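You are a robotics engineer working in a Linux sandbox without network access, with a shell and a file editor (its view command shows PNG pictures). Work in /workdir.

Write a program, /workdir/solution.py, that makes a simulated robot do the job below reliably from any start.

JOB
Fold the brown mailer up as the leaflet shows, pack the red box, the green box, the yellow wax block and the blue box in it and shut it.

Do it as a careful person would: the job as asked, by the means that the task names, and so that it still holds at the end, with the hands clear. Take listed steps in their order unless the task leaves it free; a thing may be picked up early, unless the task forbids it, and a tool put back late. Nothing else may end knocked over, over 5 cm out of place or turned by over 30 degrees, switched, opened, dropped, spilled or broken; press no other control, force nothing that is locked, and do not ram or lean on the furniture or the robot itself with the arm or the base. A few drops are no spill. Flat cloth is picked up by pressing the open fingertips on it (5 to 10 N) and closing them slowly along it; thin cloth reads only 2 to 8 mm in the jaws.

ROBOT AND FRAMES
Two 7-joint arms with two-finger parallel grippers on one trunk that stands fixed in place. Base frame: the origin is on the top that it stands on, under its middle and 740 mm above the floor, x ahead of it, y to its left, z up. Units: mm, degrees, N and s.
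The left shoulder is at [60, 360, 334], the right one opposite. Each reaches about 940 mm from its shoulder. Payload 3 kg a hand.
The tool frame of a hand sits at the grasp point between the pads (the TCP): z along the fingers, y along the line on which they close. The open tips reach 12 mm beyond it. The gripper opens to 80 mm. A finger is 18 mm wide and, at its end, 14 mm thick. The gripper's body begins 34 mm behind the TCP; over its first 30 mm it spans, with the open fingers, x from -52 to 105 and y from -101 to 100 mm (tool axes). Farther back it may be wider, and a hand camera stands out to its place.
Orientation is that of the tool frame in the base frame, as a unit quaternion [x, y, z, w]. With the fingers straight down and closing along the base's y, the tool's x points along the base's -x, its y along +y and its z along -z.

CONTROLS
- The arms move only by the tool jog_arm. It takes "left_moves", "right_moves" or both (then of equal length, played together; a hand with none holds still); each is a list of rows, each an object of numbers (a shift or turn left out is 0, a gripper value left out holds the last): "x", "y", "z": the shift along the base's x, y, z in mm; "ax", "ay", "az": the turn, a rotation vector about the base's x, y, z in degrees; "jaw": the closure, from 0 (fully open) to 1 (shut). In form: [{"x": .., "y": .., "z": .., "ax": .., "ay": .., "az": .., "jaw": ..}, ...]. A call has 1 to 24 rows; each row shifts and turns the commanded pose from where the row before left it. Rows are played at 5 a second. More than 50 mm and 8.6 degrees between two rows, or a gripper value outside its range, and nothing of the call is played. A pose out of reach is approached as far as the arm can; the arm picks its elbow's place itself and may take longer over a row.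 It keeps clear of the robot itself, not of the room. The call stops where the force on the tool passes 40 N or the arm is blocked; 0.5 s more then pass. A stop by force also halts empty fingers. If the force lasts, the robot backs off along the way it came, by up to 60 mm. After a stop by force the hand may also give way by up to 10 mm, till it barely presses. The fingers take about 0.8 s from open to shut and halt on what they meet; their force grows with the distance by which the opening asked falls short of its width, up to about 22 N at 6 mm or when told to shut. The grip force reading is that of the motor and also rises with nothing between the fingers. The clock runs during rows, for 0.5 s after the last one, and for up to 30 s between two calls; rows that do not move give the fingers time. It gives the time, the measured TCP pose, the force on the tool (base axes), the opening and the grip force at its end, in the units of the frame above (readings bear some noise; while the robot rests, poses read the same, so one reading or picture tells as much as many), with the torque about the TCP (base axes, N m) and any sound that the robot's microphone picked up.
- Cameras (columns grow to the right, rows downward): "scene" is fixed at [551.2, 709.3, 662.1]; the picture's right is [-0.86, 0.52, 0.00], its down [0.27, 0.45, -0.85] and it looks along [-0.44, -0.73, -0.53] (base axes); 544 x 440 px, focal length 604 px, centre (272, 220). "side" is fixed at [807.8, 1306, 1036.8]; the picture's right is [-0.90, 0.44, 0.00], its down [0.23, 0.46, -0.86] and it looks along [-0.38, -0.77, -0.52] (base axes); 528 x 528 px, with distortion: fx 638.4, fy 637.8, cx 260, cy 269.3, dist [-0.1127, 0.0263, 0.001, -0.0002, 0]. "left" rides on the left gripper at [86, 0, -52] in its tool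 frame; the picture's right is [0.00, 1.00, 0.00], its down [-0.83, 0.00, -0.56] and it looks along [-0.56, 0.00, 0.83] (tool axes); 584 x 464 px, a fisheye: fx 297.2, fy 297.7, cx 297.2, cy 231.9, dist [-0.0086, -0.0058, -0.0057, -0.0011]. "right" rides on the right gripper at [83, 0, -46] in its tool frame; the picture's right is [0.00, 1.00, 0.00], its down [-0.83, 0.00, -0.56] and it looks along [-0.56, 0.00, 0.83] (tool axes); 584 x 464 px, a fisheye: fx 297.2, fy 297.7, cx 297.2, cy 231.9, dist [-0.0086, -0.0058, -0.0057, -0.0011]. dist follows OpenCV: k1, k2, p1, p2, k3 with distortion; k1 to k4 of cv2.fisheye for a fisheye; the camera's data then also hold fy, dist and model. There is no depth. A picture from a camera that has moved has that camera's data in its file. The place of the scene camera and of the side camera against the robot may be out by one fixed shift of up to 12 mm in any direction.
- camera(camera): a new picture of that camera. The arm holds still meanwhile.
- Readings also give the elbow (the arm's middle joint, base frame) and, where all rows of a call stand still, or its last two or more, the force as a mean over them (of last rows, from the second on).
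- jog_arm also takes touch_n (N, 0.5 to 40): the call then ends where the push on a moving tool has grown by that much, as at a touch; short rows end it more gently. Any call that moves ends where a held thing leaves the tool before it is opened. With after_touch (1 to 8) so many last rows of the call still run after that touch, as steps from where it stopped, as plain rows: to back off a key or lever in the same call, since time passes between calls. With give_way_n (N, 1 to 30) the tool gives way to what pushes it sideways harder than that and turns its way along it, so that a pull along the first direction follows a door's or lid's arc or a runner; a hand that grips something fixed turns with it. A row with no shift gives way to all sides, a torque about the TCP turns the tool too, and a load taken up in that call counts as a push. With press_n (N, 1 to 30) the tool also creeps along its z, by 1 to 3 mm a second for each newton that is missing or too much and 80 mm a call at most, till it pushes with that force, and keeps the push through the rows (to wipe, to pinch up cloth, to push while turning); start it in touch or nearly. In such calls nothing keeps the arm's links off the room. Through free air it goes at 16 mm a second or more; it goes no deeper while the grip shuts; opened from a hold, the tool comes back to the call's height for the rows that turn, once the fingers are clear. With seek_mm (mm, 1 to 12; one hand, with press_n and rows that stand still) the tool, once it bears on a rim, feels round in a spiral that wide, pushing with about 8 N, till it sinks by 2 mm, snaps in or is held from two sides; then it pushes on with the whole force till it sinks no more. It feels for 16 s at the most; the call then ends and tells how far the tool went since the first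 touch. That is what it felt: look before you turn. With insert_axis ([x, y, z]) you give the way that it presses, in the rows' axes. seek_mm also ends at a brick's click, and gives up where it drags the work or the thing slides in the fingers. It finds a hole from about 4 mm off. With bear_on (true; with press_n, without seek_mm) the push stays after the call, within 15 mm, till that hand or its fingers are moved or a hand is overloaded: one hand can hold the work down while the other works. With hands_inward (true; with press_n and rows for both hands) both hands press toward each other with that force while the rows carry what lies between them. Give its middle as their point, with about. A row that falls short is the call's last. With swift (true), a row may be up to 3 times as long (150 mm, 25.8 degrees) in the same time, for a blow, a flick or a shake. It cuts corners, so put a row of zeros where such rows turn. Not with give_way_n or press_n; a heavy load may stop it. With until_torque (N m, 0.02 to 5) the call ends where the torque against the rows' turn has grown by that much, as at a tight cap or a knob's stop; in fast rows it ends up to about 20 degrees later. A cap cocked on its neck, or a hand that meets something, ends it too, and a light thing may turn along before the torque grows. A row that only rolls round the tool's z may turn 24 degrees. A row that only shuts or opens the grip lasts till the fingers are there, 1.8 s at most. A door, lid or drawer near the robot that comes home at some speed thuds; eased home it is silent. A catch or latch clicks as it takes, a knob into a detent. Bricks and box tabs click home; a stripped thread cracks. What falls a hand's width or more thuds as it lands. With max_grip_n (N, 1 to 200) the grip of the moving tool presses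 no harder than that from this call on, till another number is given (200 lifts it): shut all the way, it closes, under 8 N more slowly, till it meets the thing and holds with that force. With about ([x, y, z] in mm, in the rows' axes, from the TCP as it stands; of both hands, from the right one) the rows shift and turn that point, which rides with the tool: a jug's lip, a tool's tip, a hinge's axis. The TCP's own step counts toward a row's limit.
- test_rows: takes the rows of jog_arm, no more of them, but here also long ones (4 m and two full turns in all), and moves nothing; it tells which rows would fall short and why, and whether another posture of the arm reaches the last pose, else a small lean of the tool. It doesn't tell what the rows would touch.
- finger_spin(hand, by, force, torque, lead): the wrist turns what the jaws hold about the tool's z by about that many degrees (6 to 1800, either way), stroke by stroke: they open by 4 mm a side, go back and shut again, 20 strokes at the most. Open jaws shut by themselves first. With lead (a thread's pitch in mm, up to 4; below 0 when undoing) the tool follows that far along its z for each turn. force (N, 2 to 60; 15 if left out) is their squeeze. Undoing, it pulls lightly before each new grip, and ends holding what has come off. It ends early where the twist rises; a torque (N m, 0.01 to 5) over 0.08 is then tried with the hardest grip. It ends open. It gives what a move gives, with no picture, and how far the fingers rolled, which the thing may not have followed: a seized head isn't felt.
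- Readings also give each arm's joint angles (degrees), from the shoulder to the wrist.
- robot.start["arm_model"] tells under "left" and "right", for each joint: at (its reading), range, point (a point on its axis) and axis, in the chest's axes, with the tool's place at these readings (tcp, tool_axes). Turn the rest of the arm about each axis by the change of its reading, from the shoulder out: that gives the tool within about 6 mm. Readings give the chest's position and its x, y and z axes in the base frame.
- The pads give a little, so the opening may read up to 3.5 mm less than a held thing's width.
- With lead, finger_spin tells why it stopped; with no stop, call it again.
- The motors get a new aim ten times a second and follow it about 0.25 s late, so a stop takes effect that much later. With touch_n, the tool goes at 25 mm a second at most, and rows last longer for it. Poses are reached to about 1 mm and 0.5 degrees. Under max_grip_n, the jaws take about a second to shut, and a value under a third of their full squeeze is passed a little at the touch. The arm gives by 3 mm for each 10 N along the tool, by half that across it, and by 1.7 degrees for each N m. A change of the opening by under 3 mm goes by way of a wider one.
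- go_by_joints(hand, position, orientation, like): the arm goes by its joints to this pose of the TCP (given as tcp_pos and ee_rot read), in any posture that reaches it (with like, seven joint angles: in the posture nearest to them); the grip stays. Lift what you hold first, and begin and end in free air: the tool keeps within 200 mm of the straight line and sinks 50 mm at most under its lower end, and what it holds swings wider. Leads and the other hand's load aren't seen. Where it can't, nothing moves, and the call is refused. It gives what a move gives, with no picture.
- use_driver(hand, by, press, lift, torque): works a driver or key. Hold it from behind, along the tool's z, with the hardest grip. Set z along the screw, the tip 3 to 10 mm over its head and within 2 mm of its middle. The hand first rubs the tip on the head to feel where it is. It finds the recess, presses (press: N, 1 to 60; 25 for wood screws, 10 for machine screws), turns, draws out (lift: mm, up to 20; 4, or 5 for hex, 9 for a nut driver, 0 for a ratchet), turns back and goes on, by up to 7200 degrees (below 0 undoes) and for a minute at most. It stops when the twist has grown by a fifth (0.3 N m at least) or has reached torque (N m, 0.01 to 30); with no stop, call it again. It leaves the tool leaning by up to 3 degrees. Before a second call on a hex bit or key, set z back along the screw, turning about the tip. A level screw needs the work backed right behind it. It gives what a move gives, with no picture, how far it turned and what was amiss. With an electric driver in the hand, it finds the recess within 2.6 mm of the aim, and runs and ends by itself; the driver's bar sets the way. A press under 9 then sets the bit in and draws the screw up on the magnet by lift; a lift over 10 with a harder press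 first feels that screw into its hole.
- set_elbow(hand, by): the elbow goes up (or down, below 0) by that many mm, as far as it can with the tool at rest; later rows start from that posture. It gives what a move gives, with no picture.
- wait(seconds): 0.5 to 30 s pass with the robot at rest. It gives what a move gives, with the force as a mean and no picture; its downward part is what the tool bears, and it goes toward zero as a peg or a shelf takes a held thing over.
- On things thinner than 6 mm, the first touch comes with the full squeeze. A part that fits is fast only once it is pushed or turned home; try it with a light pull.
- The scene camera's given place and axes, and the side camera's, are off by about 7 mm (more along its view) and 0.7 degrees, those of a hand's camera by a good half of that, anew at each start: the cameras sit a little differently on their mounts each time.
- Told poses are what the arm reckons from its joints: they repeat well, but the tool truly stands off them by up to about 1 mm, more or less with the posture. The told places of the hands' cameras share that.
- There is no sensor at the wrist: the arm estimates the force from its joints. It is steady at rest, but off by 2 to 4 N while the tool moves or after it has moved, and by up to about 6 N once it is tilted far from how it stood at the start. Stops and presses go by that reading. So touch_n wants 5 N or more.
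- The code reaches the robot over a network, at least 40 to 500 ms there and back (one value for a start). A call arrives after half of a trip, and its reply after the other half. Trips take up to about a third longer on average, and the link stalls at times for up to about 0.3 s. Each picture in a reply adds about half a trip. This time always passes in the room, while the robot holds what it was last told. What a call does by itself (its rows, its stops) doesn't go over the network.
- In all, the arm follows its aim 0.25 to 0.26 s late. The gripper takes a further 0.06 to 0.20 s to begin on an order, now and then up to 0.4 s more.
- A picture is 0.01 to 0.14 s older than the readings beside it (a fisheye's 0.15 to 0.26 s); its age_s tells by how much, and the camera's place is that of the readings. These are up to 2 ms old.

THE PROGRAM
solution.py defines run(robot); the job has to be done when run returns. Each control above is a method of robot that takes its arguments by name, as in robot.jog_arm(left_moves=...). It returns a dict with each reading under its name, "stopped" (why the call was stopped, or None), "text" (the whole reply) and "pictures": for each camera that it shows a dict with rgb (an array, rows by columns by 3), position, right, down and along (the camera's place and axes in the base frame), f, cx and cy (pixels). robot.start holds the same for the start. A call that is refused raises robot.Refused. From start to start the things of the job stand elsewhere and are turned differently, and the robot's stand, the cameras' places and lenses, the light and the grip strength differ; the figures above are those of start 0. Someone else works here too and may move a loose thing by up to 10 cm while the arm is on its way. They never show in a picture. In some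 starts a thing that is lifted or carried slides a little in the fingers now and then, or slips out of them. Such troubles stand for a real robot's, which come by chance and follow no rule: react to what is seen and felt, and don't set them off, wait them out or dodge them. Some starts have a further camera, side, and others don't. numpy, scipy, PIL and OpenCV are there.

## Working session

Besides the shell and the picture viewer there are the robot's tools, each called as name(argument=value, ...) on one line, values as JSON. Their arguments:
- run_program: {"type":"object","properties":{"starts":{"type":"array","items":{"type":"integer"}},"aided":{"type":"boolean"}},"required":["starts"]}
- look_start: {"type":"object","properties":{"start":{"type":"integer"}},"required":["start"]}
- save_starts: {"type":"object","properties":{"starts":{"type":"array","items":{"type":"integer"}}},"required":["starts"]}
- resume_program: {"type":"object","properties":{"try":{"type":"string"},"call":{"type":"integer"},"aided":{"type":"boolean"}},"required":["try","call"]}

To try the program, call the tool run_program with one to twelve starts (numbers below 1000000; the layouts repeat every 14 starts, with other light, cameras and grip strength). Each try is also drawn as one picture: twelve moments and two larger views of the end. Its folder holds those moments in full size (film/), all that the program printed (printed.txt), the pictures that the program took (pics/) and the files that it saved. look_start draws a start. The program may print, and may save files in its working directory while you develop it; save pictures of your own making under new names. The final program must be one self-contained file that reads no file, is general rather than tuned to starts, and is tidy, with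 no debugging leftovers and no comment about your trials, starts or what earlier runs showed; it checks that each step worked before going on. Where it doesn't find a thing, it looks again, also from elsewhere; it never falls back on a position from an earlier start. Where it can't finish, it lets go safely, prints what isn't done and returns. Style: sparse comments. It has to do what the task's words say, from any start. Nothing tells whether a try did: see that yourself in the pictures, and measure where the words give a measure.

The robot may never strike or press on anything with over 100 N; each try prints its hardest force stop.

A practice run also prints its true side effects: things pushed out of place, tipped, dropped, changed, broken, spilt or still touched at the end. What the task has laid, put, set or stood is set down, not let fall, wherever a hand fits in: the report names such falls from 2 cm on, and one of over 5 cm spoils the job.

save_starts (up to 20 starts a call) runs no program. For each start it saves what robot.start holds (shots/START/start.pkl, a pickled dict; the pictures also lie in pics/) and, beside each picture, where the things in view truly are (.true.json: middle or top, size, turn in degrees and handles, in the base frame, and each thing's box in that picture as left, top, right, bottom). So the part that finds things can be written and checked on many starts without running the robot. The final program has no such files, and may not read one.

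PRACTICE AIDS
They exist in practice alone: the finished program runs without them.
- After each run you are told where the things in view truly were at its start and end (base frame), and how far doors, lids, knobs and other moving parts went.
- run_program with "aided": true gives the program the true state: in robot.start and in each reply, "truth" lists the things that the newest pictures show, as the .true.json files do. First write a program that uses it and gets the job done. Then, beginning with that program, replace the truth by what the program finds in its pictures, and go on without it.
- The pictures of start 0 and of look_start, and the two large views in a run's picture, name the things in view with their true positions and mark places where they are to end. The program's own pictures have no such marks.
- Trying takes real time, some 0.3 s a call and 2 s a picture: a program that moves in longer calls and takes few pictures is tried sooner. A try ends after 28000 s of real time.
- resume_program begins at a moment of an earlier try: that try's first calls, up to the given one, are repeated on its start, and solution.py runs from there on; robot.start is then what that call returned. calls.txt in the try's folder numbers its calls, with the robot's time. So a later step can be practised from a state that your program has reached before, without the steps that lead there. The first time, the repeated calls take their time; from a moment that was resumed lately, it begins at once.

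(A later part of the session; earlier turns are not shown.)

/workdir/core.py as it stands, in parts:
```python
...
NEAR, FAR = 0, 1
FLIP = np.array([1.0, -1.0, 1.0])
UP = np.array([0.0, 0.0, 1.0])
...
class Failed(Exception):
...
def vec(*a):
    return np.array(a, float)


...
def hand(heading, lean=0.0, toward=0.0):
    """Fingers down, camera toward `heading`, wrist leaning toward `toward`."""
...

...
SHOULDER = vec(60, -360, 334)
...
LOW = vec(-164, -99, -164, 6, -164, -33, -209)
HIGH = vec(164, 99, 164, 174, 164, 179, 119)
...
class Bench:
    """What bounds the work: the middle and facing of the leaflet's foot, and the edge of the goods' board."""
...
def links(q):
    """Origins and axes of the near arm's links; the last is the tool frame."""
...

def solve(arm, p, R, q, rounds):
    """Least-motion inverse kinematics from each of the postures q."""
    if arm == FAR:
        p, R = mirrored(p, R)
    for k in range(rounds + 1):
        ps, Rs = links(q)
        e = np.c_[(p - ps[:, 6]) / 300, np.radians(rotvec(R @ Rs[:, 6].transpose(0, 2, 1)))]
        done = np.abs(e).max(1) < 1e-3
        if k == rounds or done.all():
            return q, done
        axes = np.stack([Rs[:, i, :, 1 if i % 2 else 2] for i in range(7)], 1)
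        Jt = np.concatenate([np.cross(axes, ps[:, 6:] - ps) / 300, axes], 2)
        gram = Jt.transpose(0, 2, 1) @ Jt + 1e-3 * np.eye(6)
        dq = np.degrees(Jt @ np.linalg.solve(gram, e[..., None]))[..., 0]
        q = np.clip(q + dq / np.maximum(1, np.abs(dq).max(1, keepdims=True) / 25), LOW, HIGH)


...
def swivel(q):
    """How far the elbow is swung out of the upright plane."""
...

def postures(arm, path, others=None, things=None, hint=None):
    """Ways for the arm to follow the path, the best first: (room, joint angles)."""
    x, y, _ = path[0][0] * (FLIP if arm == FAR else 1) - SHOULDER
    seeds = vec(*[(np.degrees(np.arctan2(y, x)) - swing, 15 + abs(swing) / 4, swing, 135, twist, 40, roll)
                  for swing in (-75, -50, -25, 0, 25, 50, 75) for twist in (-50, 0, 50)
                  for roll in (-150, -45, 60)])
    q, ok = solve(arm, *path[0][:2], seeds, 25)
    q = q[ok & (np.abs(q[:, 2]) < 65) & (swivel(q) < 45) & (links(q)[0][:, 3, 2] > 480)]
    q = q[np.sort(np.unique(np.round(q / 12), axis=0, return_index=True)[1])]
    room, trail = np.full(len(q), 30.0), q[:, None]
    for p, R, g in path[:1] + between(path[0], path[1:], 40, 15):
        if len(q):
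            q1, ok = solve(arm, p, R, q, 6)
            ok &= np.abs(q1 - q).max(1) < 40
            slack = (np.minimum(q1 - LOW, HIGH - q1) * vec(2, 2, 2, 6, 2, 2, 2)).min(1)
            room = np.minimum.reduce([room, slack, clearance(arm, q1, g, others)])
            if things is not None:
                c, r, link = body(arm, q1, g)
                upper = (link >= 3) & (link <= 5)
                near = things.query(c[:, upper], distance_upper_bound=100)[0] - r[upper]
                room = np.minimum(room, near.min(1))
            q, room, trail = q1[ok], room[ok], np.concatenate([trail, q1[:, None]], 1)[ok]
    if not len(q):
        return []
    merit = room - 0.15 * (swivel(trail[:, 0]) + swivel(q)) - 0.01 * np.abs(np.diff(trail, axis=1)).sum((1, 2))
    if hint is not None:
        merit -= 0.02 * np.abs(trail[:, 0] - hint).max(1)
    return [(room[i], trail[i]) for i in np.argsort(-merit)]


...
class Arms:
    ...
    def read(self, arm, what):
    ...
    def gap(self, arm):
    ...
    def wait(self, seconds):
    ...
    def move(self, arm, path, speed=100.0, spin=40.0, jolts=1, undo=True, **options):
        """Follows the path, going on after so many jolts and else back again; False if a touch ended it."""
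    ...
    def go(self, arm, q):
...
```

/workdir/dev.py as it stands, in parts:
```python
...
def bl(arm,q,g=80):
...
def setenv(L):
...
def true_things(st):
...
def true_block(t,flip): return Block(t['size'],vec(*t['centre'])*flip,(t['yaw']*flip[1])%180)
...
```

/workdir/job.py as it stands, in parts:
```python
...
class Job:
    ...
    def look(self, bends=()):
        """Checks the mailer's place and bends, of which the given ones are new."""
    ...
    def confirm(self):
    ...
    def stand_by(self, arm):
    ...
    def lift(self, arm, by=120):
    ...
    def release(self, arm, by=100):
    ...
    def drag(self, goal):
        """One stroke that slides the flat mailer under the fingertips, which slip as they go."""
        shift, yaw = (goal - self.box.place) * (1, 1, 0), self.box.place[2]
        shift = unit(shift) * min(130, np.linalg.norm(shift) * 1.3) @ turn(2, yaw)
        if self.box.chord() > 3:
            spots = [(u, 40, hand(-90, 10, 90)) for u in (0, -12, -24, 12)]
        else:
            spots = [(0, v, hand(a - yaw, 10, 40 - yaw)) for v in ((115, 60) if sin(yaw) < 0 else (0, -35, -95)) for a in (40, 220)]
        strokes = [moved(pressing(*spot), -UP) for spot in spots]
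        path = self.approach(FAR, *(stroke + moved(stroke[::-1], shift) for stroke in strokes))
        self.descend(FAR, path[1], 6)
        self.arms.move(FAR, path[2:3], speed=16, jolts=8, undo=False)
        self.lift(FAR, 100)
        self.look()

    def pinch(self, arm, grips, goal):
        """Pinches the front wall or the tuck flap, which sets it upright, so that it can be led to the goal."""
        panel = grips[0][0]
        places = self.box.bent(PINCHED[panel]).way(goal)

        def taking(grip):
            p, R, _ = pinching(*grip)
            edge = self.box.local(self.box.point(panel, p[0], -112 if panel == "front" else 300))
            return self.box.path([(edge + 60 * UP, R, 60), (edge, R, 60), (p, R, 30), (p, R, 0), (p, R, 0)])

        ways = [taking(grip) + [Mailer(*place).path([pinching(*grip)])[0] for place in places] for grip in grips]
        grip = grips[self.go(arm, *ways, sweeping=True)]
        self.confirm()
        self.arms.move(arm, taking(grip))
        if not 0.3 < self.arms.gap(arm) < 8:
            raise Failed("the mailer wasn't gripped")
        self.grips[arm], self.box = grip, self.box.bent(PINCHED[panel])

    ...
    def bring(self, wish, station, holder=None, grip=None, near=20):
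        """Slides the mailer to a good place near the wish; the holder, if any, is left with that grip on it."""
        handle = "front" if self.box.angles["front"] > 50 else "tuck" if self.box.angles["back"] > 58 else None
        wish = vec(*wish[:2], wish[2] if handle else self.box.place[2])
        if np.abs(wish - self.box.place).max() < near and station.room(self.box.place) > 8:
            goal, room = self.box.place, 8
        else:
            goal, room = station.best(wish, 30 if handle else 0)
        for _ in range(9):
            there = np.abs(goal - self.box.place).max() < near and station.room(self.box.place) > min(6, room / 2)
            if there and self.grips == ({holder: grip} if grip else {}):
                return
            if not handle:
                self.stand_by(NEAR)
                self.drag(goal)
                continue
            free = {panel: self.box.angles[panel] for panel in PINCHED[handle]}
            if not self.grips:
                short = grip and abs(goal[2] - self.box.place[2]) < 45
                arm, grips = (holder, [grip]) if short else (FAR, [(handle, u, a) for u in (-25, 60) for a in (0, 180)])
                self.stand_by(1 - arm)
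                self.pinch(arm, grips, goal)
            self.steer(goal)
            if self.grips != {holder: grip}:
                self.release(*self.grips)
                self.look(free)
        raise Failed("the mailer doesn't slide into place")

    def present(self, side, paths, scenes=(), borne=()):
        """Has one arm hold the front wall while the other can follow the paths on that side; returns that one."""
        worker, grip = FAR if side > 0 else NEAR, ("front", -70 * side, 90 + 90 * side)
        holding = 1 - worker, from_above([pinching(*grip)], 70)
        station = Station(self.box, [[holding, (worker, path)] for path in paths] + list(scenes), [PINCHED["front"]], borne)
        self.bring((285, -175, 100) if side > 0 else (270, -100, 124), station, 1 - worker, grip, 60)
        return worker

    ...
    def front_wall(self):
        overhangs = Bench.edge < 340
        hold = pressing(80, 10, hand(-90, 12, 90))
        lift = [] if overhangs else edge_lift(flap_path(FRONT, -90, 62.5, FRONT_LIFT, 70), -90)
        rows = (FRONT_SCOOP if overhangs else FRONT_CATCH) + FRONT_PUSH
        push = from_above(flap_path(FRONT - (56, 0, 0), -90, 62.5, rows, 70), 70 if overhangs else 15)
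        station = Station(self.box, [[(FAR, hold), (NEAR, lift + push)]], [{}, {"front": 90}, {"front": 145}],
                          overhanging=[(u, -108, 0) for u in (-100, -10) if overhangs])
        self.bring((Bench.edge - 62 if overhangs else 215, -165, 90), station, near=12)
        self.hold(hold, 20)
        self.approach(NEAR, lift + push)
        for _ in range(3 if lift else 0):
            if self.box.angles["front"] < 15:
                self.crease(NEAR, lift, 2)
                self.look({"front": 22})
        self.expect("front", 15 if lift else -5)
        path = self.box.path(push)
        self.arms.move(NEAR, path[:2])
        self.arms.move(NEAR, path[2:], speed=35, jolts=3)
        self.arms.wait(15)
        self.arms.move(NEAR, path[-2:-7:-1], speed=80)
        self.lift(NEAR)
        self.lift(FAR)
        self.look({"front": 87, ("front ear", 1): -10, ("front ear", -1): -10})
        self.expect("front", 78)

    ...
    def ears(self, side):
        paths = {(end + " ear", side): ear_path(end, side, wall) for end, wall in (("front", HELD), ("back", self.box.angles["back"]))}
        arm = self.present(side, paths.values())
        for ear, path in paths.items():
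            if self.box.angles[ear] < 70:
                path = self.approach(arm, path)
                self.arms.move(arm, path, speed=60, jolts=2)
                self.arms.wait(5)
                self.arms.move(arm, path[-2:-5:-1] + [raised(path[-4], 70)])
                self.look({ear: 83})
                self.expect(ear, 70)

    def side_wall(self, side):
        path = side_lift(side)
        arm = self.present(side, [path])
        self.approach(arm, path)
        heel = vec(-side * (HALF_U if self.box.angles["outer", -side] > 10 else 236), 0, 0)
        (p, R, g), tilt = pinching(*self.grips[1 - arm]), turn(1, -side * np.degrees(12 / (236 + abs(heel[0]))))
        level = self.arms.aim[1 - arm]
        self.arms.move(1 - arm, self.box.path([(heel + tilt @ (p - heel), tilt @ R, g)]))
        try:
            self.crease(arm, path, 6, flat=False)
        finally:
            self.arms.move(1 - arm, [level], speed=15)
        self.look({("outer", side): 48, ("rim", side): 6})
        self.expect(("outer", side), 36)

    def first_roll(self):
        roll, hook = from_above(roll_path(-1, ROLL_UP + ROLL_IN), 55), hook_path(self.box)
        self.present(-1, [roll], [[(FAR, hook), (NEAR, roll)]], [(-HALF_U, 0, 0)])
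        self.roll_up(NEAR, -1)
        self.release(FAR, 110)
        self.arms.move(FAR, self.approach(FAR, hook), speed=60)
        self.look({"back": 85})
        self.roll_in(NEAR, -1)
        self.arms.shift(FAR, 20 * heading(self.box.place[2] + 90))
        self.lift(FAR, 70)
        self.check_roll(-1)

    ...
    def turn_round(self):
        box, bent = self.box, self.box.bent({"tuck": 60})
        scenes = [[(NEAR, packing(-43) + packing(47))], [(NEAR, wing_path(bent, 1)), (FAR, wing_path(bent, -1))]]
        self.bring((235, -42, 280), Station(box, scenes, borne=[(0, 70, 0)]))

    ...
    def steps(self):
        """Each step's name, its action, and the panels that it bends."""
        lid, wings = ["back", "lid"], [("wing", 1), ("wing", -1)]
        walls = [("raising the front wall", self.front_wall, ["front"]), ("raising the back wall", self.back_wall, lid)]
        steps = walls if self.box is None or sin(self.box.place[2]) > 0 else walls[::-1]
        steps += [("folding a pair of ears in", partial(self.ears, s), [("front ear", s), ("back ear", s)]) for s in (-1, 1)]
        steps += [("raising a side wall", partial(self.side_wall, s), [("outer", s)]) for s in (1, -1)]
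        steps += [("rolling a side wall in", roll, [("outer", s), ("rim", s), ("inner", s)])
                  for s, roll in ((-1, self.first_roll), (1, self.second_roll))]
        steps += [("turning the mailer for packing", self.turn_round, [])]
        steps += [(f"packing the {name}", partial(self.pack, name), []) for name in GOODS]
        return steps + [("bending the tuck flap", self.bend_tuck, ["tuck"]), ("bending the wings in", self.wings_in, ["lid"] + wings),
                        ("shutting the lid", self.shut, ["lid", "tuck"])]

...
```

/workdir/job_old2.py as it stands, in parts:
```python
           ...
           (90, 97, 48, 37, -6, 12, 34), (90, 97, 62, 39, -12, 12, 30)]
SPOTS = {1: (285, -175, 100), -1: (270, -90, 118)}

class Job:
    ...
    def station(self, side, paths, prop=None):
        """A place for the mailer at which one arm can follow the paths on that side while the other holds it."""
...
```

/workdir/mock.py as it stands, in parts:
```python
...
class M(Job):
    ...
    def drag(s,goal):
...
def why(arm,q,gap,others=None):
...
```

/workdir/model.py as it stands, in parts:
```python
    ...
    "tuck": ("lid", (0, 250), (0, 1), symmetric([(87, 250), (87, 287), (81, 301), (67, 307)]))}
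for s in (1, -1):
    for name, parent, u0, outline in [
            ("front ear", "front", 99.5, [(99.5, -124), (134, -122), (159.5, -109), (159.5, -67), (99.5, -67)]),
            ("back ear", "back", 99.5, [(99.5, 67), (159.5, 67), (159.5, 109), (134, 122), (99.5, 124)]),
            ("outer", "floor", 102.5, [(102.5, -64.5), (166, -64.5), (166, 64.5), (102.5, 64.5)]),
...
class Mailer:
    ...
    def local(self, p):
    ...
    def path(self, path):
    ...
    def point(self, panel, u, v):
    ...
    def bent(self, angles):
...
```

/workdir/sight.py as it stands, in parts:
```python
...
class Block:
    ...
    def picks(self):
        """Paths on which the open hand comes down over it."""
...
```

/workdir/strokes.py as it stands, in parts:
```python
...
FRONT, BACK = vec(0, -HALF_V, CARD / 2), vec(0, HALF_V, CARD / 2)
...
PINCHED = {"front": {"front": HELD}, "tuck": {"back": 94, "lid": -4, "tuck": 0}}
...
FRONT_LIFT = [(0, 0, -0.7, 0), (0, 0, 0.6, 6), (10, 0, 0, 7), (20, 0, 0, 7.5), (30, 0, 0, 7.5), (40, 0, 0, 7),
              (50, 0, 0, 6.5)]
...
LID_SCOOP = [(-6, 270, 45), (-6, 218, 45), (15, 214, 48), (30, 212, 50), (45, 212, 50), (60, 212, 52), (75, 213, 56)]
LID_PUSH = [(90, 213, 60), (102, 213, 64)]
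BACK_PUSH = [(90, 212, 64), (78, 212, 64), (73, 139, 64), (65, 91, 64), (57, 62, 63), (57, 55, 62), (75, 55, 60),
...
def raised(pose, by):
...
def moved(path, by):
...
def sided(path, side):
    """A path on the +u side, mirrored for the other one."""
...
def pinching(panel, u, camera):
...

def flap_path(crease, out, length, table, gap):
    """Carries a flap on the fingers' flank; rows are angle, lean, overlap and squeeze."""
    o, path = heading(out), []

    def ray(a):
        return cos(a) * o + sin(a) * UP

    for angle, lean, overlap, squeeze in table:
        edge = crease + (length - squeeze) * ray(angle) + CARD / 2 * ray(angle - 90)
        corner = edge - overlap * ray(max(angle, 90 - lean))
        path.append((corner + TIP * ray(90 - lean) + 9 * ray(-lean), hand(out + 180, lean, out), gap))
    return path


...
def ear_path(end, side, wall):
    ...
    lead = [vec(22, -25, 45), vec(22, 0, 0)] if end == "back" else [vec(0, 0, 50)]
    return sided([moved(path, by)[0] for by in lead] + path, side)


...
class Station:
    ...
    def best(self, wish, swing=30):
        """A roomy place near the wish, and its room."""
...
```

```bash
cd /workdir; python3 - <<'E'
s=open('job.py').read()
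s=s.replace('''        steps += [("folding a pair of ears in", partial(self.ears, s), [("front ear", s), ("back ear", s)]) for s in (-1, 1)]
        steps += [("raising a side wall", partial(self.side_wall, s), [("outer", s)]) for s in (1, -1)]
''','''        for s in (1, -1):
            steps += [("folding a pair of ears in", partial(self.ears, s), [("front ear", s), ("back ear", s)]),
                      ("raising a side wall", partial(self.side_wall, s), [("outer", s)])]
''')
s=s.replace("(235, -42, 280)","(235, -42, -80)").replace("for u in (-25, 60) for a in (0, 180)","for u in (-25, 25) for a in (0, 180)")
s=s.replace("(270, -100, 124)","(270, -90, 118)")
s=s.replace("flap_path(FRONT, -90, 62.5, FRONT_LIFT, 70)","flap_path(FRONT - (16, 0, 0), -90, 62.5, FRONT_LIFT, 70)")
s=s.replace("self.bring((Bench.edge - 62 if overhangs else 215, -165, 90), station, near=12)","self.bring((Bench.edge - 62, -165, 90) if overhangs else (215, -165, 102), station, near=12)")
open('job.py','w').write(s)
E
export OMP_NUM_THREADS=1; (timeout 550 python3 mock.py 1 -d > a.txt 2>&1 &  timeout 550 python3 mock.py 4 -d > b.txt 2>&1; wait); cut -c1-200 a.txt | tail -n +4 | head -70;  cut -c1-200 b.txt | tail -n +24| head -70
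```

```text
== raising the back wall 23.3 10
  diag [  85. -155.  -99.] [{'bench': -10}, {'bench': -10, 'feet': -13}, {'bench': -10, 'feet': -21}]
     F room 7 [ 87  19  -5 131  14  32  62] [ 85  32  -2 128  18  22  58] 5 {'trunk': (7, 3)}
     N room 9 [ 27   9   0 157   0  14  36] [ 36 -29   1 163  19  65  35] 17 {'other': (9, 16)}
  diag [ 115. -170.  -99.] [{'bench': 2}, {'bench': 2, 'feet': 11}, {'bench': 2, 'feet': 1}]
     F room 10 [ 76  21   3 127   8  34  63] [ 76  34   4 124   9  24  62] 5 {'trunk': (10, 3)}
     N room 9 [ 23  11   0 153   0  15  33] [ 30 -26   2 160  18  66  30] 17 {'other': (9, 16), 'leaf': (9, 3)}
  station [ 115. -170.  -99.] 7.8 1s
  MOCK plan N [ 285. -172.  226.] room 7 [ 23  11   0 153   0  16  32] [ 29 -25   2 160  18  66  30] 17 {'other': (9, 16), 'leaf': (7, 3)}
  MOCK tight 29 N 5 24 [ 440.8 -196.9   10.7] [ 23.  24.   0. 150.  -1.   6.  33.] {'leaf': 5}
  diag [ 140. -160.  -99.] [{'bench': -7}, {'bench': -7}, {'bench': -7, 'feet': -3}]
     F room 6 [ 70  18  14 134 -15  28  88] [ 75  32   8 131 -23  18  94] 5 {'trunk': (6, 3)}
     N room 17 [ 24   3  -1 145  11  45  24] [ 23  -3  -2 136  23  93  22] 37 {}
  diag [ 178. -175.  -99.] [{'bench': 8}, {'bench': 8}, {'bench': 8}]
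     F room 6 [ 85  20  -3 131  -4  29  76] [ 85  33  -3 128  -4  18  76] 5 {'trunk': (6, 4)}
     N room 6 [ 20   7  -1 139   9  47  22] [ 18   1   0 130  20  95  20] 37 {'leaf': (6, 22)}
  station [ 178. -175.  -99.] 5.9 3s
  MOCK plan F [ 138. -169.   14.] room 4 [ 78  20   3 131  -8  29  80] [ 80  33   1 128 -11  19  82] 5 {'trunk': (4, 3), 'other': (13, 2)}
  MOCK tight 50 F 4 37 [ 138.3 -169.3   19. ] [ 80.  32.   1. 128. -11.  19.  82.] {'trunk': 4}
  MOCK tight 51 F 4 37 [ 138.3 -169.2   14. ] [ 80.  33.   1. 128. -11.  19.  82.] {'trunk': 4}
  MOCK tight 52 F 4 37 [ 138.3 -169.2   14. ] [ 80.  33.   1. 128. -11.  19.  82.] {'trunk': 4}
  MOCK tight 62 F 4 38 [ 138.3 -169.2  134. ] [ 78.  16.   4. 131.  -7.  33.  79.] {'trunk': 4}
== raising the front wall 164.6 63
  diag [ 215. -165.  102.] [{'bench': 0, 'feet': -4}, {'bench': 0, 'feet': -4}, {'bench': 0, 'feet': -4}]
     F room 30 [ 68  12   7 143 -30  28 -67] [ 72  27   0 138 -42  18 -55] 5 {}
     N room 8 [  5   7  26 161 -15  12  34] [-12  14  39 163  -1  36  17] 24 {'other': (8, 10)}
  diag [ 253. -161.  120.] [{'bench': 5}, {'bench': 5}, {'bench': 5}]
     F room 30 [ 68  14   6 138 -25  33 -55] [ 71  28   1 135 -33  23 -46] 5 {}
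     N room 8 [-20  20  50 150 -44  22  40] [-25  26  50 151 -29  48  24] 24 {'other': (8, 10), 'leaf': (8, 13)}
  station [ 253. -161.  120.] 7.7 6s
  MOCK route 1 (6.0,) 0.0 [25.8 25.8]
  MOCK route 1 (12.0,) 0.2 [25.8 25.8]
  MOCK plan F [ 214. -212.  231.] room -15 [  24   16   41  111  -12   58 -208] [ 45  16  32 116 -11  51  23] 27 {'other': (-15, 26), 'slack': (1, 0)}
  MOCK plan F [ 214.  -212.4  231. ] none
  MOCK plan N [ 309. -193.   36.] room 8 [-20  20  50 150 -44  22  40] [-25  26  50 151 -29  48  24] 24 {'other': (8, 10), 'leaf': (8, 13)}
   took 9
== folding a pair of ears in 259.2 103
  diag [ 285. -175.  100.] [{}]
     N room 30 [ 21  -8   1 167  23  25 -98] [  24    9    3  163   44   13 -116] 4 {}
     F room 1 [  54   12   -3  146    2   22 -121] [  64   23   -2  139    3   17 -111] 10 {'other': (1, 9)}
     N room 30 [ 21  -8   1 167  23  25 -98] [  24    9    3  163   44   13 -116] 4 {}
     F room 3 [  76   10   -2  153   96   20 -186] [  88   24  -13  141   52   13 -145] 12 {'leaf': (3, 3)}
  station [ 270. -205.   94.] 12.3 5s
  MOCK plan F [289. -93.  42.] room -1 [  50   16    3  140   -2   24 -121] [  60   26    3  134   -4   20 -110] 10 {'other': (-1, 9)}
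Stopped: the left arm finds no free way. Not done: folding a pair of ears in, raising a side wall, rolling a side wall in, turning the mailer for packing, packing the red box, packing the green box, p
  MOCK tight 116 N 78 1 [ 341.4 -270.2  159.9] [ 18. -24.  -4. 173.  14.  34. -91.] {'slack': 4}
281.4 116
== raising the front wall 181.8 71
  diag [ 215. -165.  102.] [{'feet': -4}, {'feet': -4}, {'feet': -4}]
     F room 30 [ 68  12   7 143 -30  28 -67] [ 72  27   0 138 -42  18 -55] 5 {}
     N room 0 [  8   7  23 162 -13  12  33] [ -9  13  37 163   1  36  16] 24 {'other': (7, 10), 'leaf': (0, 13)}
  diag [ 208. -120.   96.] [{'bench': 5, 'feet': 11}, {'bench': 5, 'feet': 11}, {'bench': 5, 'feet': 11}]
     F room 30 [ 59   7  12 151 -35  23 -70] [ 65  24   3 145 -58  15 -49] 5 {}
     N room 8 [ 28   8  10 159  -6  13  38] [  7  13  29 161  15  34  16] 24 {'other': (8, 5), 'leaf': (11, 13)}
  station [ 208. -120.   96.] 7.7 16s
  MOCK route 1 (12.0,) 0.0 [29.3 28.4]
  way [([208.0, -120.0, 96.0], 5)]
  MOCK plan F [ 151. -151.  231.] room 4 [  25    7   41  120   -6   55 -207] [ 14   7  66 131  -9  46   2] 26 {'trunk': (15, 19), 'slack': (2, 0)}
  MOCK plan F [ 151.4 -151.1  231. ] none
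  MOCK plan F [ 146.2 -101.4  231. ] none
  way [([208.0, -120.0, 96.0], 5)]
  MOCK plan N [ 246. -172.   36.] room 8 [ 28   8  10 159  -6  13  38] [  7  13  29 161  15  34  16] 24 {'other': (8, 5), 'leaf': (11, 13)}
   took 20
== folding a pair of ears in 275.2 111
  diag [ 285. -175.  100.] [{}]
     N room -1 [ 21  -8   1 167  23  25 -98] [  24    9    3  163   44   13 -116] 4 {'leaf': (-1, 3)}
     F room 1 [  54   12   -3  146    2   22 -121] [  64   23   -2  139    3   17 -111] 10 {'other': (1, 9)}
     N room -1 [ 21  -8   1 167  23  25 -98] [  24    9    3  163   44   13 -116] 4 {'leaf': (-1, 3)}
     F room 29 [  12   30   34  143 -123  -12   -1] [ 24  29  33 142 -48  11 -70] 12 {}
  station [ 270. -175.   88.] 16.8 3s
== raising a side wall 331.2 133
== folding a pair of ears in 366.5 148
  diag [270. -90. 118.] [{'bench': 0}]
     F room 30 [ 73   4 -14 155  24  13 -25] [ 64  18   0 150  51   5 -49] 4 {}
     N room -39 [  24    7   -1  155    0   18 -185] [  34   12   -1  165    2    4 -176] 10 {'leaf': (-39, 3)}
     F room 30 [ 73   4 -14 155  24  13 -25] [ 64  18   0 150  51   5 -49] 4 {}
     N none
  station [232. -44. 100.] 12.7 17s
  MOCK unreachable 165 N [ 285.8 -196.7   59.5] [  10.    2.   20.  174.  -18.    3. -142.]
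   took 18
== raising a side wall 426.3 173
  diag [270. -90. 118.] [{}]
     F room 30 [ 73   4 -14 155  24  13 -25] [ 64  18   0 150  51   5 -49] 4 {}
     N room -52 [  17    6   -7  162    3   12 -110] [  25  -10   10  165   27   27 -107] 15 {'leaf': (-52, 4)}
  station [ 270. -135.  106.] 16.6 14s
   took 15
== rolling a side wall in 472.1 193
  diag [270. -90. 118.] [{}]
     F room 30 [ 73   4 -14 155  24  13 -25] [ 64  18   0 150  51   5 -49] 4 {}
     N room -16 [   8   -9    1  163   -5   33 -195] [  30   11    7  159  -26   26 -147] 17 {'other': (14, 13), 'leaf': (-16, 3)}
     F room 22 [120 -23 -45 160  -3  32  18] [126 -16 -60 163   4  24   1] 6 {}
     N room -16 [   8   -9    1  163   -5   33 -195] [  30   11    7  159  -26   26 -147] 17 {'leaf': (-16, 3)}
  station [ 270. -120.  112.] 13.7 3s
  MOCK tight 200 N 5 3 [ 316.8 -230.6  121.2] [  14.  -14.   15.  170.    8.   33. -181.] {'leaf': 5, 'slack': 5}
== rolling a side wall in 516.7 217
  diag [280. -90. 100.] [{}]
     N room 29 [ 46  -8 -17 169   2  28 -73] [ 50   8 -14 166  23  17 -86] 5 {'slack': (5, 0)}
     F room 1 [   8  -28   50  174   48   40 -158] [  13   27   40  141  -21   36 -100] 17 {'slack': (0, 0)}
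  station [295. -90. 100.] 14.3 0s
== turning the mailer for packing 571.6 247
  station [235. -42. -80.] 27.2 0s
  MOCK plan F [165. -29.  47.] room 4 [ 58  23  -2 123   5  39 -28] [  47   18   19  152  -51   11 -145] 22 {'trunk': (4, 21), 'leaf': (17, 5)}
  MOCK plan F [164.8 -29.   47.4] none
== packing the red box 594.5 258
  MOCK tight 268 N -7 51 [141. 206.  33.] [ 81.  34.   0. 121.  -1.  25.  -5.] {'leaf': -7}
  MOCK tight 269 N -7 53 [141. 206.  33.] [ 81.  34.   0. 121.  -1.  25.  -5.] {'leaf': -7}
== packing the green box 632.8 279
  MOCK tight 284 N -7 54 [209. 203.  33.] [ 73.  35.   2. 118.  -2.  27. -10.] {'leaf': -7}
  MOCK tight 285 N -7 56 [209. 203.  33.] [ 73.  35.   2. 118.  -2.  27. -10.] {'leaf': -7}
== packing the yellow wax block 664.9 297
  MOCK plan N [ 10. 212.  54.] room 0 [ 59  28  36 121 -26  39  26] [ 64  36  30 119 -33  33  30] 4 {'trunk': (0, 3), 'leaf': (14, 3)}
  MOCK plan N [ 10. 212.  54.] room -48 [  93   23    2  122   -1   35 -171] [  94   31    1  121   -2   28 -171] 4 {'trunk': (-48, 3), 'other': (-18, 0), 'leaf': (14, 3)}
Stopped: the right arm finds no free way. Not done: packing the yellow wax block, packing the blue box, bending the tuck flap, bending the wings in, shutting the lid.
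670.3 301
```

```bash
cd /workdir; python3 - <<'E'
s=open('core.py').read()
s=s.replace('''def solve(arm, p, R, q, rounds):''','''def jacobian(ps, Rs):
    axes = np.stack([Rs[:, i, :, 1 if i % 2 else 2] for i in range(7)], 1)
    return np.concatenate([np.cross(axes, ps[:, 6:] - ps) / 300, axes], 2)


def solve(arm, p, R, q, rounds):''')
s=s.replace('''        axes = np.stack([Rs[:, i, :, 1 if i % 2 else 2] for i in range(7)], 1)
        Jt = np.concatenate([np.cross(axes, ps[:, 6:] - ps) / 300, axes], 2)
''','''        Jt = jacobian(ps, Rs)
''')
a=s.index('def postures(');b=s.index('    room, trail = np.full')
s=s[:a]+'''def solutions(arm, p, R):
    """Postures that reach a pose, with the elbow swung more or less to either side."""
    def distinct(q, ok):
        q = q[ok & (np.abs(q[:, 2]) < 75) & (swivel(q) < 45) & (links(q)[0][:, 3, 2] > 480)]
        keep = []
        for one in q[np.argsort(swivel(q))]:
            if not keep or np.abs(one - keep).max(1).min() > 12:
                keep.append(one)
        return np.reshape(keep, (-1, 7))

    x, y, _ = p * (FLIP if arm == FAR else 1) - SHOULDER
    seeds = vec(*[(np.degrees(np.arctan2(y, x)) - swing, 15 + abs(swing) / 4, swing, 135, twist, 40, roll)
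                  for swing in (-60, 0, 60) for twist in (-50, 0, 50) for roll in (-150, -45, 60)])
    q = distinct(*solve(arm, p, R, seeds, 25))
    for _ in range(2 if len(q) else 0):
        idle = np.linalg.svd(jacobian(*links(q)))[0][:, :, -1]
        q = distinct(*solve(arm, p, R, np.clip(np.concatenate([q + by * idle for by in (0, -44, -22, 22, 44)]), LOW, HIGH), 4))
    return q


def postures(arm, path, others=None, things=None, hint=None):
    """Ways for the arm to follow the path, the best first: (room, joint angles)."""
    q = solutions(arm, *path[0][:2])
'''+s[b:]
s=s.replace("merit = room - 0.15 * (swivel","merit = room + np.minimum(room, 12) - 0.15 * (swivel")
open('core.py','w').write(s)

s=open('strokes.py').read()
s=s.replace("return sided([moved(path, by)[0] for by in lead] + path, side)","return sided([moved(path, by)[0] for by in lead] + path + path[-2:-5:-1] + [raised(path[-4], 70)], side)")
s=s.replace("LID_PUSH = [(90, 213, 60), (102, 213, 64)]","LID_PUSH = [(90, 213, 60), (101, 213, 64)]")
open('strokes.py','w').write(s)
s=open('job.py').read()
s=s.replace('''                self.arms.move(arm, path, speed=60, jolts=2)
                self.arms.wait(5)
                self.arms.move(arm, path[-2:-5:-1] + [raised(path[-4], 70)])
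''','''                self.arms.move(arm, path[:-4], speed=60, jolts=2)
                self.arms.wait(5)
                self.arms.move(arm, path[-4:])
''')
s=s.replace('''70 if overhangs else 15)
''','''70 if overhangs else 15)
        push += push[-2:-7:-1] + moved(push[-6:-5], vec(0, -25, 70))
''')
s=s.replace('''        self.arms.move(NEAR, path[2:], speed=35, jolts=3)
        self.arms.wait(15)
        self.arms.move(NEAR, path[-2:-7:-1], speed=80)
        self.lift(NEAR)
''','''        self.arms.move(NEAR, path[2:-6], speed=35, jolts=3)
        self.arms.wait(15)
        self.arms.move(NEAR, path[-6:], speed=80)
''')
a=s.index('    def pinch(');b=s.index('    def present(')
s=s[:a]+'''    def pinch(self, arm, grips, places):
        """Pinches the front wall or the tuck flap, which sets it upright; returns the places that it can be led to."""
        panel = grips[0][0]

        def taking(grip):
            p, R, _ = pinching(*grip)
            edge = self.box.local(self.box.point(panel, p[0], -112 if panel == "front" else 300))
            return self.box.path([(edge + 60 * UP, R, 60), (edge, R, 60), (p, R, 30), (p, R, 0), (p, R, 0)])

        options = [(grip, part) for part in (places, places[:len(places) * 2 // 3 + 1]) for grip in grips]
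        grip, part = options[self.go(arm, *(taking(grip) + leading(grip, part) for grip, part in options), sweeping=True)]
        self.confirm()
        self.arms.move(arm, taking(grip))
        if not 0.3 < self.arms.gap(arm) < 8:
            raise Failed("the mailer wasn't gripped")
        self.grips[arm], self.box = grip, self.box.bent(PINCHED[panel])
        return part

    def steer(self, goal, handle, holder, grip):
        """Leads the mailer toward the goal by the handle, and lets go unless that is the holder's wanted grip."""
        free = {panel: self.box.angles[panel] for panel in PINCHED[handle]}
        places = self.box.bent(PINCHED[handle]).way(goal)
        if not self.grips:
            short = grip and abs(goal[2] - self.box.place[2]) < 45
            arm, grips = (holder, [grip]) if short else (FAR, [(handle, u, a) for u in (-25, 25) for a in (0, 180)])
            self.stand_by(1 - arm)
            places = self.pinch(arm, grips, places)
        (arm, held), = self.grips.items()
        self.stand_by(1 - arm)
        self.arms.move(arm, leading(held, places), speed=70, spin=35 if handle == "front" else 20, jolts=2)
        self.box = self.box.put(places[-1])
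        if (arm, held) != (holder, grip):
            self.release(arm)
        self.look({} if self.grips else free)

    def bring(self, wish, station, holder=None, grip=None, near=20):
        """Slides the mailer to a good place near the wish; the holder, if any, is left with that grip on it."""
        handle = "front" if self.box.angles["front"] > 50 else "tuck" if self.box.angles["back"] > 58 else None
        wish = vec(*wish[:2], wish[2] if handle else self.box.place[2])
        if np.abs(wish - self.box.place).max() < near and station.room(self.box.place) > 10:
            goal, room = self.box.place, 10
        else:
            goal, room = station.best(wish, 30 if handle else 0)
        for _ in range(9):
            there = np.abs(goal - self.box.place).max() < near and station.room(self.box.place) > min(6, room / 2)
            if there and self.grips == ({holder: grip} if grip else {}):
                return
            if handle:
                self.steer(goal, handle, holder, grip)
            else:
                self.drag(goal)
        raise Failed("the mailer doesn't slide into place")

'''+s[b:]
s=s.replace('''        strokes = [moved(pressing''','''        self.stand_by(NEAR)
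        strokes = [moved(pressing''')
s=s.replace("def present(self, side, paths,","def present(self, side, wish, paths,").replace("self.bring((285, -175, 100) if side > 0 else (270, -90, 118), station","self.bring(wish, station")
s=s.replace("self.present(side, paths.values())","self.present(side, (280, -180, 94) if side > 0 else (250, -60, 108), paths.values())")
s=s.replace("self.present(side, [path])","self.present(side, (280, -180, 94) if side > 0 else (260, -105, 112), [path])")
s=s.replace("self.present(-1, [roll]","self.present(-1, (260, -105, 112), [roll]")
open('job.py','w').write(s)
s=open('strokes.py').read()
s=s.replace('''def flap_path(''','''def leading(grip, places):
    return [Mailer(*place).path([pinching(*grip)])[0] for place in places]


def flap_path(''')
open('strokes.py','w').write(s)
E
cat > t.py <<'E'
from mock import *
q=postures(FAR,[(vec(70, 735, 190), hand(270), 80)])[0][1][0];print(q)
for L in range(14):
    setenv(L);T=true_things(L);o=[]
    for n in GOODS:
        b=true_block(T[n],FLIP if L in(1,4,12) else np.ones(3));t=time.time()
        ws=[postures(NEAR,p,bl(1,q)) for p in b.picks()]
        w=max((w[0] for w in ws if w),key=lambda w:w[0]);o.append((round(w[0]),int(swivel(w[1][-1:])[0]),w[1][-1].round().astype(int).tolist() if b.middle[0]<40 else ''))
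    print(L,o,round(time.time()-t,2))
E
export OMP_NUM_THREADS=1; (python3 t.py > a.txt 2>&1 &  timeout 550 python3 mock.py 4 > b.txt 2>&1; wait); cut -c1-200 a.txt | head -70;  cut -c1-200 b.txt | tail -n +4| head -70
```

```text
[-88.5 -15.3   0.1 159.6   0.   35.7   1.5]
0 [(16, 4, ''), (11, 34, [38, 45, 53, 124, -58, 41, 42]), (14, 0, ''), (14, 0, '')] 0.04
1 [(16, 0, ''), (16, 5, ''), (14, 31, ''), (14, 0, '')] 0.04
2 [(6, 5, ''), (4, 33, [46, 47, 50, 117, -55, 43, 51]), (14, 0, ''), (14, 0, '')] 0.04
3 [(15, 0, ''), (12, 24, [49, 39, 42, 122, -46, 36, 37]), (14, 0, ''), (14, 0, '')] 0.04
4 [(16, 0, ''), (16, 0, ''), (0, 18, [62, 37, 31, 119, -35, 33, 31]), (-6, 0, '')] 0.04
5 [(16, 21, ''), (-5, 44, [30, 52, 62, 127, -69, 48, 42]), (14, 0, ''), (14, 0, '')] 0.03
6 [(16, 16, ''), (-6, 38, [36, 48, 57, 125, -63, 44, -139]), (14, 0, ''), (14, 0, '')] 0.04
7 [(4, 5, ''), (14, 36, [42, 48, 53, 120, -58, 44, 42]), (14, 0, ''), (14, 0, '')] 0.04
8 [(16, 10, ''), (16, 44, [33, 54, 60, 121, -67, 50, 50]), (14, 0, ''), (14, 0, '')] 0.04
9 [(6, 4, ''), (8, 25, [52, 41, 42, 119, -46, 37, 43]), (14, 0, ''), (14, 0, '')] 0.04
10 [(16, 4, ''), (15, 34, [39, 46, 52, 122, -58, 42, 44]), (14, 0, ''), (14, 0, '')] 0.04
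11 [(9, 11, ''), (1, 36, [41, 47, 54, 122, -59, 43, 37]), (14, 0, ''), (14, 0, '')] 0.04
12 [(16, 0, ''), (16, 0, ''), (12, 24, [50, 39, 41, 122, -46, 36, 44]), (14, 4, '')] 0.04
13 [(15, 10, ''), (8, 35, [41, 46, 53, 122, -58, 43, 43]), (14, 0, ''), (14, 0, '')] 0.04
== raising the back wall 23.3 10
  station [  66. -110.  -96.] 8.6 2s
  station [ 132. -156.  -96.] 4.7 4s
  MOCK plan F [  98. -152.   14.] room 6 [ 60  19  24 134 -22  29  97] [ 67  32  15 130 -33  20 106] 5 {'trunk': (6, 4)}
  MOCK plan N [ 327. -151.  261.] room 7 [ 27   3   0 144  10  45  24] [ 25  -3  -1 135  23  93  22] 37 {'other': (7, 13), 'leaf': (7, 22)}
== raising the front wall 197.0 80
  station [ 204. -120.   96.] 7.7 13s
  MOCK route 1 (12.0,) 0.0 [28.6 28.6]
  MOCK plan N [ 325. -164.  124.] room 8 [ 27   8  11 160  -7  13  38] [  3  -1  30 154  15  50  15] 31 {'other': (8, 10), 'leaf': (14, 13)}
   took 15
== folding a pair of ears in 292.1 119
  station [ 265. -180.   88.] 15.2 1s
  MOCK tight 126 N 45 1 [ 277.9 -182.6   49.9] [-18.  11.  60. 173.  41.   0. -96.] {'slack': 3}
== raising a side wall 348.3 141
== folding a pair of ears in 383.6 156
  station [239. -19.  96.] 8.7 17s
   took 18
== raising a side wall 445.3 181
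  station [ 275. -135.  106.] 13.7 4s
== rolling a side wall in 491.3 201
  station [ 290. -105.  106.] 13.7 2s
== rolling a side wall in 536.1 225
  station [295. -90.  94.] 25.2 0s
== turning the mailer for packing 590.3 254
  station [235. -42. -80.] 29.6 0s
  MOCK plan F [165. -29.  47.] room 4 [ 57  23   0 122   3  40 -32] [  47   18   20  152  -51   12 -144] 21 {'trunk': (4, 20), 'leaf': (16, 4)}
  MOCK plan F [165. -29.  47.] room -15 [116  47 -63 118  54  57 116] [113  19 -28 154  35   8 -29] 21 {'trunk': (-15, 20), 'leaf': (16, 4), 'slack': (3, 0)}
== packing the red box 614.7 264
  MOCK tight 274 N -7 51 [141. 206.  33.] [ 82.  34.   0. 121.  -0.  25.  -5.] {'leaf': -7}
  MOCK tight 275 N -7 53 [141. 206.  33.] [ 82.  34.   0. 121.  -0.  25.  -5.] {'leaf': -7}
== packing the green box 653.0 285
  MOCK tight 290 N -7 54 [209. 203.  33.] [ 74.  35.   1. 118.  -1.  27. -11.] {'leaf': -7}
  MOCK tight 291 N -7 56 [209. 203.  33.] [ 74.  35.   1. 118.  -1.  27. -11.] {'leaf': -7}
== packing the yellow wax block 685.1 303
  MOCK plan N [ 10. 212.  54.] room 0 [ 57  29  38 121 -28  39  27] [ 62  37  31 119 -35  33  31] 4 {'trunk': (0, 3), 'leaf': (14, 3)}
  MOCK plan N [ 10. 212.  54.] room -48 [  95   23    0  122    0   35 -172] [  95   31    0  121    0   28 -172] 4 {'trunk': (-48, 3), 'other': (-18, 0), 'leaf': (14, 3)}
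Stopped: the right arm finds no free way. Not done: packing the yellow wax block, packing the blue box, bending the tuck flap, bending the wings in, shutting the lid.
690.5 307
```

```bash
cd /workdir; cat > t.py <<'E'
from mock import *
for P in ((70,735,190,270),(250,700,260,270),(420,560,260,200),(330,660,280,240)):
  q=postures(FAR,[(vec(*P[:3]), hand(P[3]), 80)])[0][1][0];print(P,q)
  qn=postures(NEAR,[(vec(370,-520,300), hand(-65), 80)])[0][1][0]
  for L,n in ((2,0),(7,0),(4,3),(2,1),(4,2),(5,1),(6,1),(11,1),(9,1)):
    setenv(L);T=true_things(L);n=list(GOODS)[n]
    b=true_block(T[n],FLIP if L in(1,4,12) else np.ones(3))
    for arm in (0,1) if P[0]==70 else (0,):
      o=[]
      for lean in (-30,-20,-10,0,10,20,30):
        ws=[postures(arm,[(p,hand(b.yaw+a,lean,b.yaw),g) for p,R,g in b.picks()[0]],bl(1-arm,qn if arm else q)) for a in (0,180)]
        ws=[w[0] for w in ws if w]
        if not ws: o.append('-');continue
        w=max(ws,key=lambda w:w[0]);y=[why(arm,x,50,bl(1-arm,qn if arm else q)) for x in w[1]];y={k:min(z[k] for z in y) for k in y[0]};o.append(f"{w[0]:.0f}{min(y,key=y.get)[0]}/{swivel(w[1][-1:])[0]:.0f}")
      print(L,n[0],arm,*o)
E
export OMP_NUM_THREADS=1; python3 t.py; grep -a -n "green\|left the\|refus" runs/057_start0/printed.txt | cut -c1-200
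```

```text
(70, 735, 190, 270) [-88.5 -15.3   0.1 159.6   0.   35.7   1.5]
2 r 0 15s/6 16l/7 16t/27 6t/5 -6t/0 -39o/0 -78o/0
2 r 1 - - - - - - -
7 r 0 14t/1 16l/7 16t/21 4t/5 -7t/0 -38o/0 -75o/0
7 r 1 - - - - - - -
4 b 0 14s/2 14l/4 5t/8 -6t/0 -17t/0 -50o/0 -91o/0
4 b 1 - - - - - - -
2 g 0 16s/16 7s/33 5t/38 4t/34 -8t/0 -47o/0 -87o/0
2 g 1 - - - - - - -
4 y 0 14s/11 6t/25 10t/40 -0t/18 -11t/0 -49o/0 -87o/1
4 y 1 - - - - - - -
5 g 0 -3t/5 15t/20 -1t/38 -5t/44 11t/39 7o/21 -33o/0
5 g 1 -3t/0 1s/10 - - - -34s/19 -
6 g 0 -2t/5 16l/40 -5t/39 -6t/38 14t/31 -5o/0 -44o/0
6 g 1 -2t/0 - 2s/14 - - - -
11 g 0 9t/4 10s/10 -6t/31 1t/36 14t/29 -22o/1 -61o/0
11 g 1 9s/26 - 0s/14 - - - -
9 g 0 16s/15 8s/32 4t/38 8t/26 -3t/0 -42o/0 -81o/1
9 g 1 - - - - - - -
(250, 700, 260, 270) [-60.9 -22.    0.1 153.2   0.   48.8  29.2]
2 r 0 15s/6 16l/7 16t/27 6t/5 -24o/0 -64o/1 -88o/0
7 r 0 16s/12 16l/7 16t/21 4t/5 -24o/0 -56o/0 -87o/0
4 b 0 14s/11 14l/4 5t/8 -6t/0 -35o/0 -72o/0 -102o/0
2 g 0 16s/16 7s/33 5t/38 4t/34 -9o/0 -35o/0 -75o/0
4 y 0 14s/11 6t/25 10t/40 -0t/18 -12o/0 -37o/0 -75o/0
5 g 0 -3t/5 15t/20 -1t/38 -5t/44 11t/39 10t/21 -16o/0
6 g 0 -2t/5 16l/40 -5t/39 -6t/38 14t/31 4t/6 -23o/0
11 g 0 9t/4 7t/36 -6t/31 1t/36 14t/29 1o/0 -29o/0
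9 g 0 16s/15 8s/32 4t/38 8t/26 -6o/0 -30o/0 -69o/1
(420, 560, 260, 200) [-29.6 -17.8   0.5 149.4   0.2  48.4  -9.2]
2 r 0 15s/11 16l/7 16t/27 -18o/0 -60o/0 -95o/1 -92o/1
7 r 0 16s/12 16l/7 16t/21 -18o/0 -56o/0 -82o/1 -100o/0
4 b 0 14s/11 14l/4 5t/8 -30o/0 -70o/0 -94o/0 -108o/0
2 g 0 16s/16 7s/33 5t/38 4t/34 -22o/0 -47o/0 -69o/0
4 y 0 14s/11 6t/25 10t/40 -0t/18 -26o/0 -46o/0 -66o/1
5 g 0 -3t/5 15t/20 -1t/38 -5t/44 11t/39 -6o/6 -20o/0
6 g 0 -2t/5 16l/40 -5t/39 -6t/38 11o/31 -11o/0 -25o/0
11 g 0 9t/4 9t/43 -6t/31 1t/36 9o/29 -10o/0 -22o/0
9 g 0 16s/15 8s/32 4t/38 8t/26 -19o/0 -44o/0 -64o/1
(330, 660, 280, 240) [-47.8 -21.3  -0.2 149.3  -0.1  52.   12.1]
2 r 0 15s/6 16l/7 16t/27 2o/0 -38o/0 -74o/1 -92o/0
7 r 0 16s/12 16l/7 16t/21 3t/0 -33o/0 -68o/1 -92o/0
4 b 0 14s/11 14l/4 5t/8 -10o/0 -48o/0 -82o/0 -107o/0
2 g 0 16s/16 7s/33 5t/38 4t/34 -16o/0 -39o/0 -69o/0
4 y 0 14s/11 6t/25 10t/40 -0t/18 -19o/0 -37o/0 -70o/0
5 g 0 -3t/5 15t/20 -1t/38 -5t/44 11t/39 2t/13 -16o/0
6 g 0 -2t/5 16l/40 -5t/39 -6t/38 14t/31 -3t/0 -22o/0
11 g 0 9t/4 7t/36 -6t/31 1t/36 14t/29 -3o/0 -24o/0
9 g 0 16s/15 8s/32 4t/38 8t/26 -13o/0 -36o/0 -64o/1
11:#30 green box N t 578.2 [-242.2 -167.4  123.1] err [ 0.5 -0.5  0.1] F [ 0.9 -0.5  0. ] q [ 37  32  55 127 -41  42  32] gap 33.5
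14:#34 green box N t 585.9 [-0.8  3.8 35.3] err [0. 0. 0.] F [-0.3  0.3  1.1] q [ 50  16   7 159 -20   6  69] gap 33.5
15:#40 green box [229. -38. 278.]  front=86 back=85 lid=-14 rim+=80 fe-=90 be-=90 outer-=90 rim-=80 inner-=100
```

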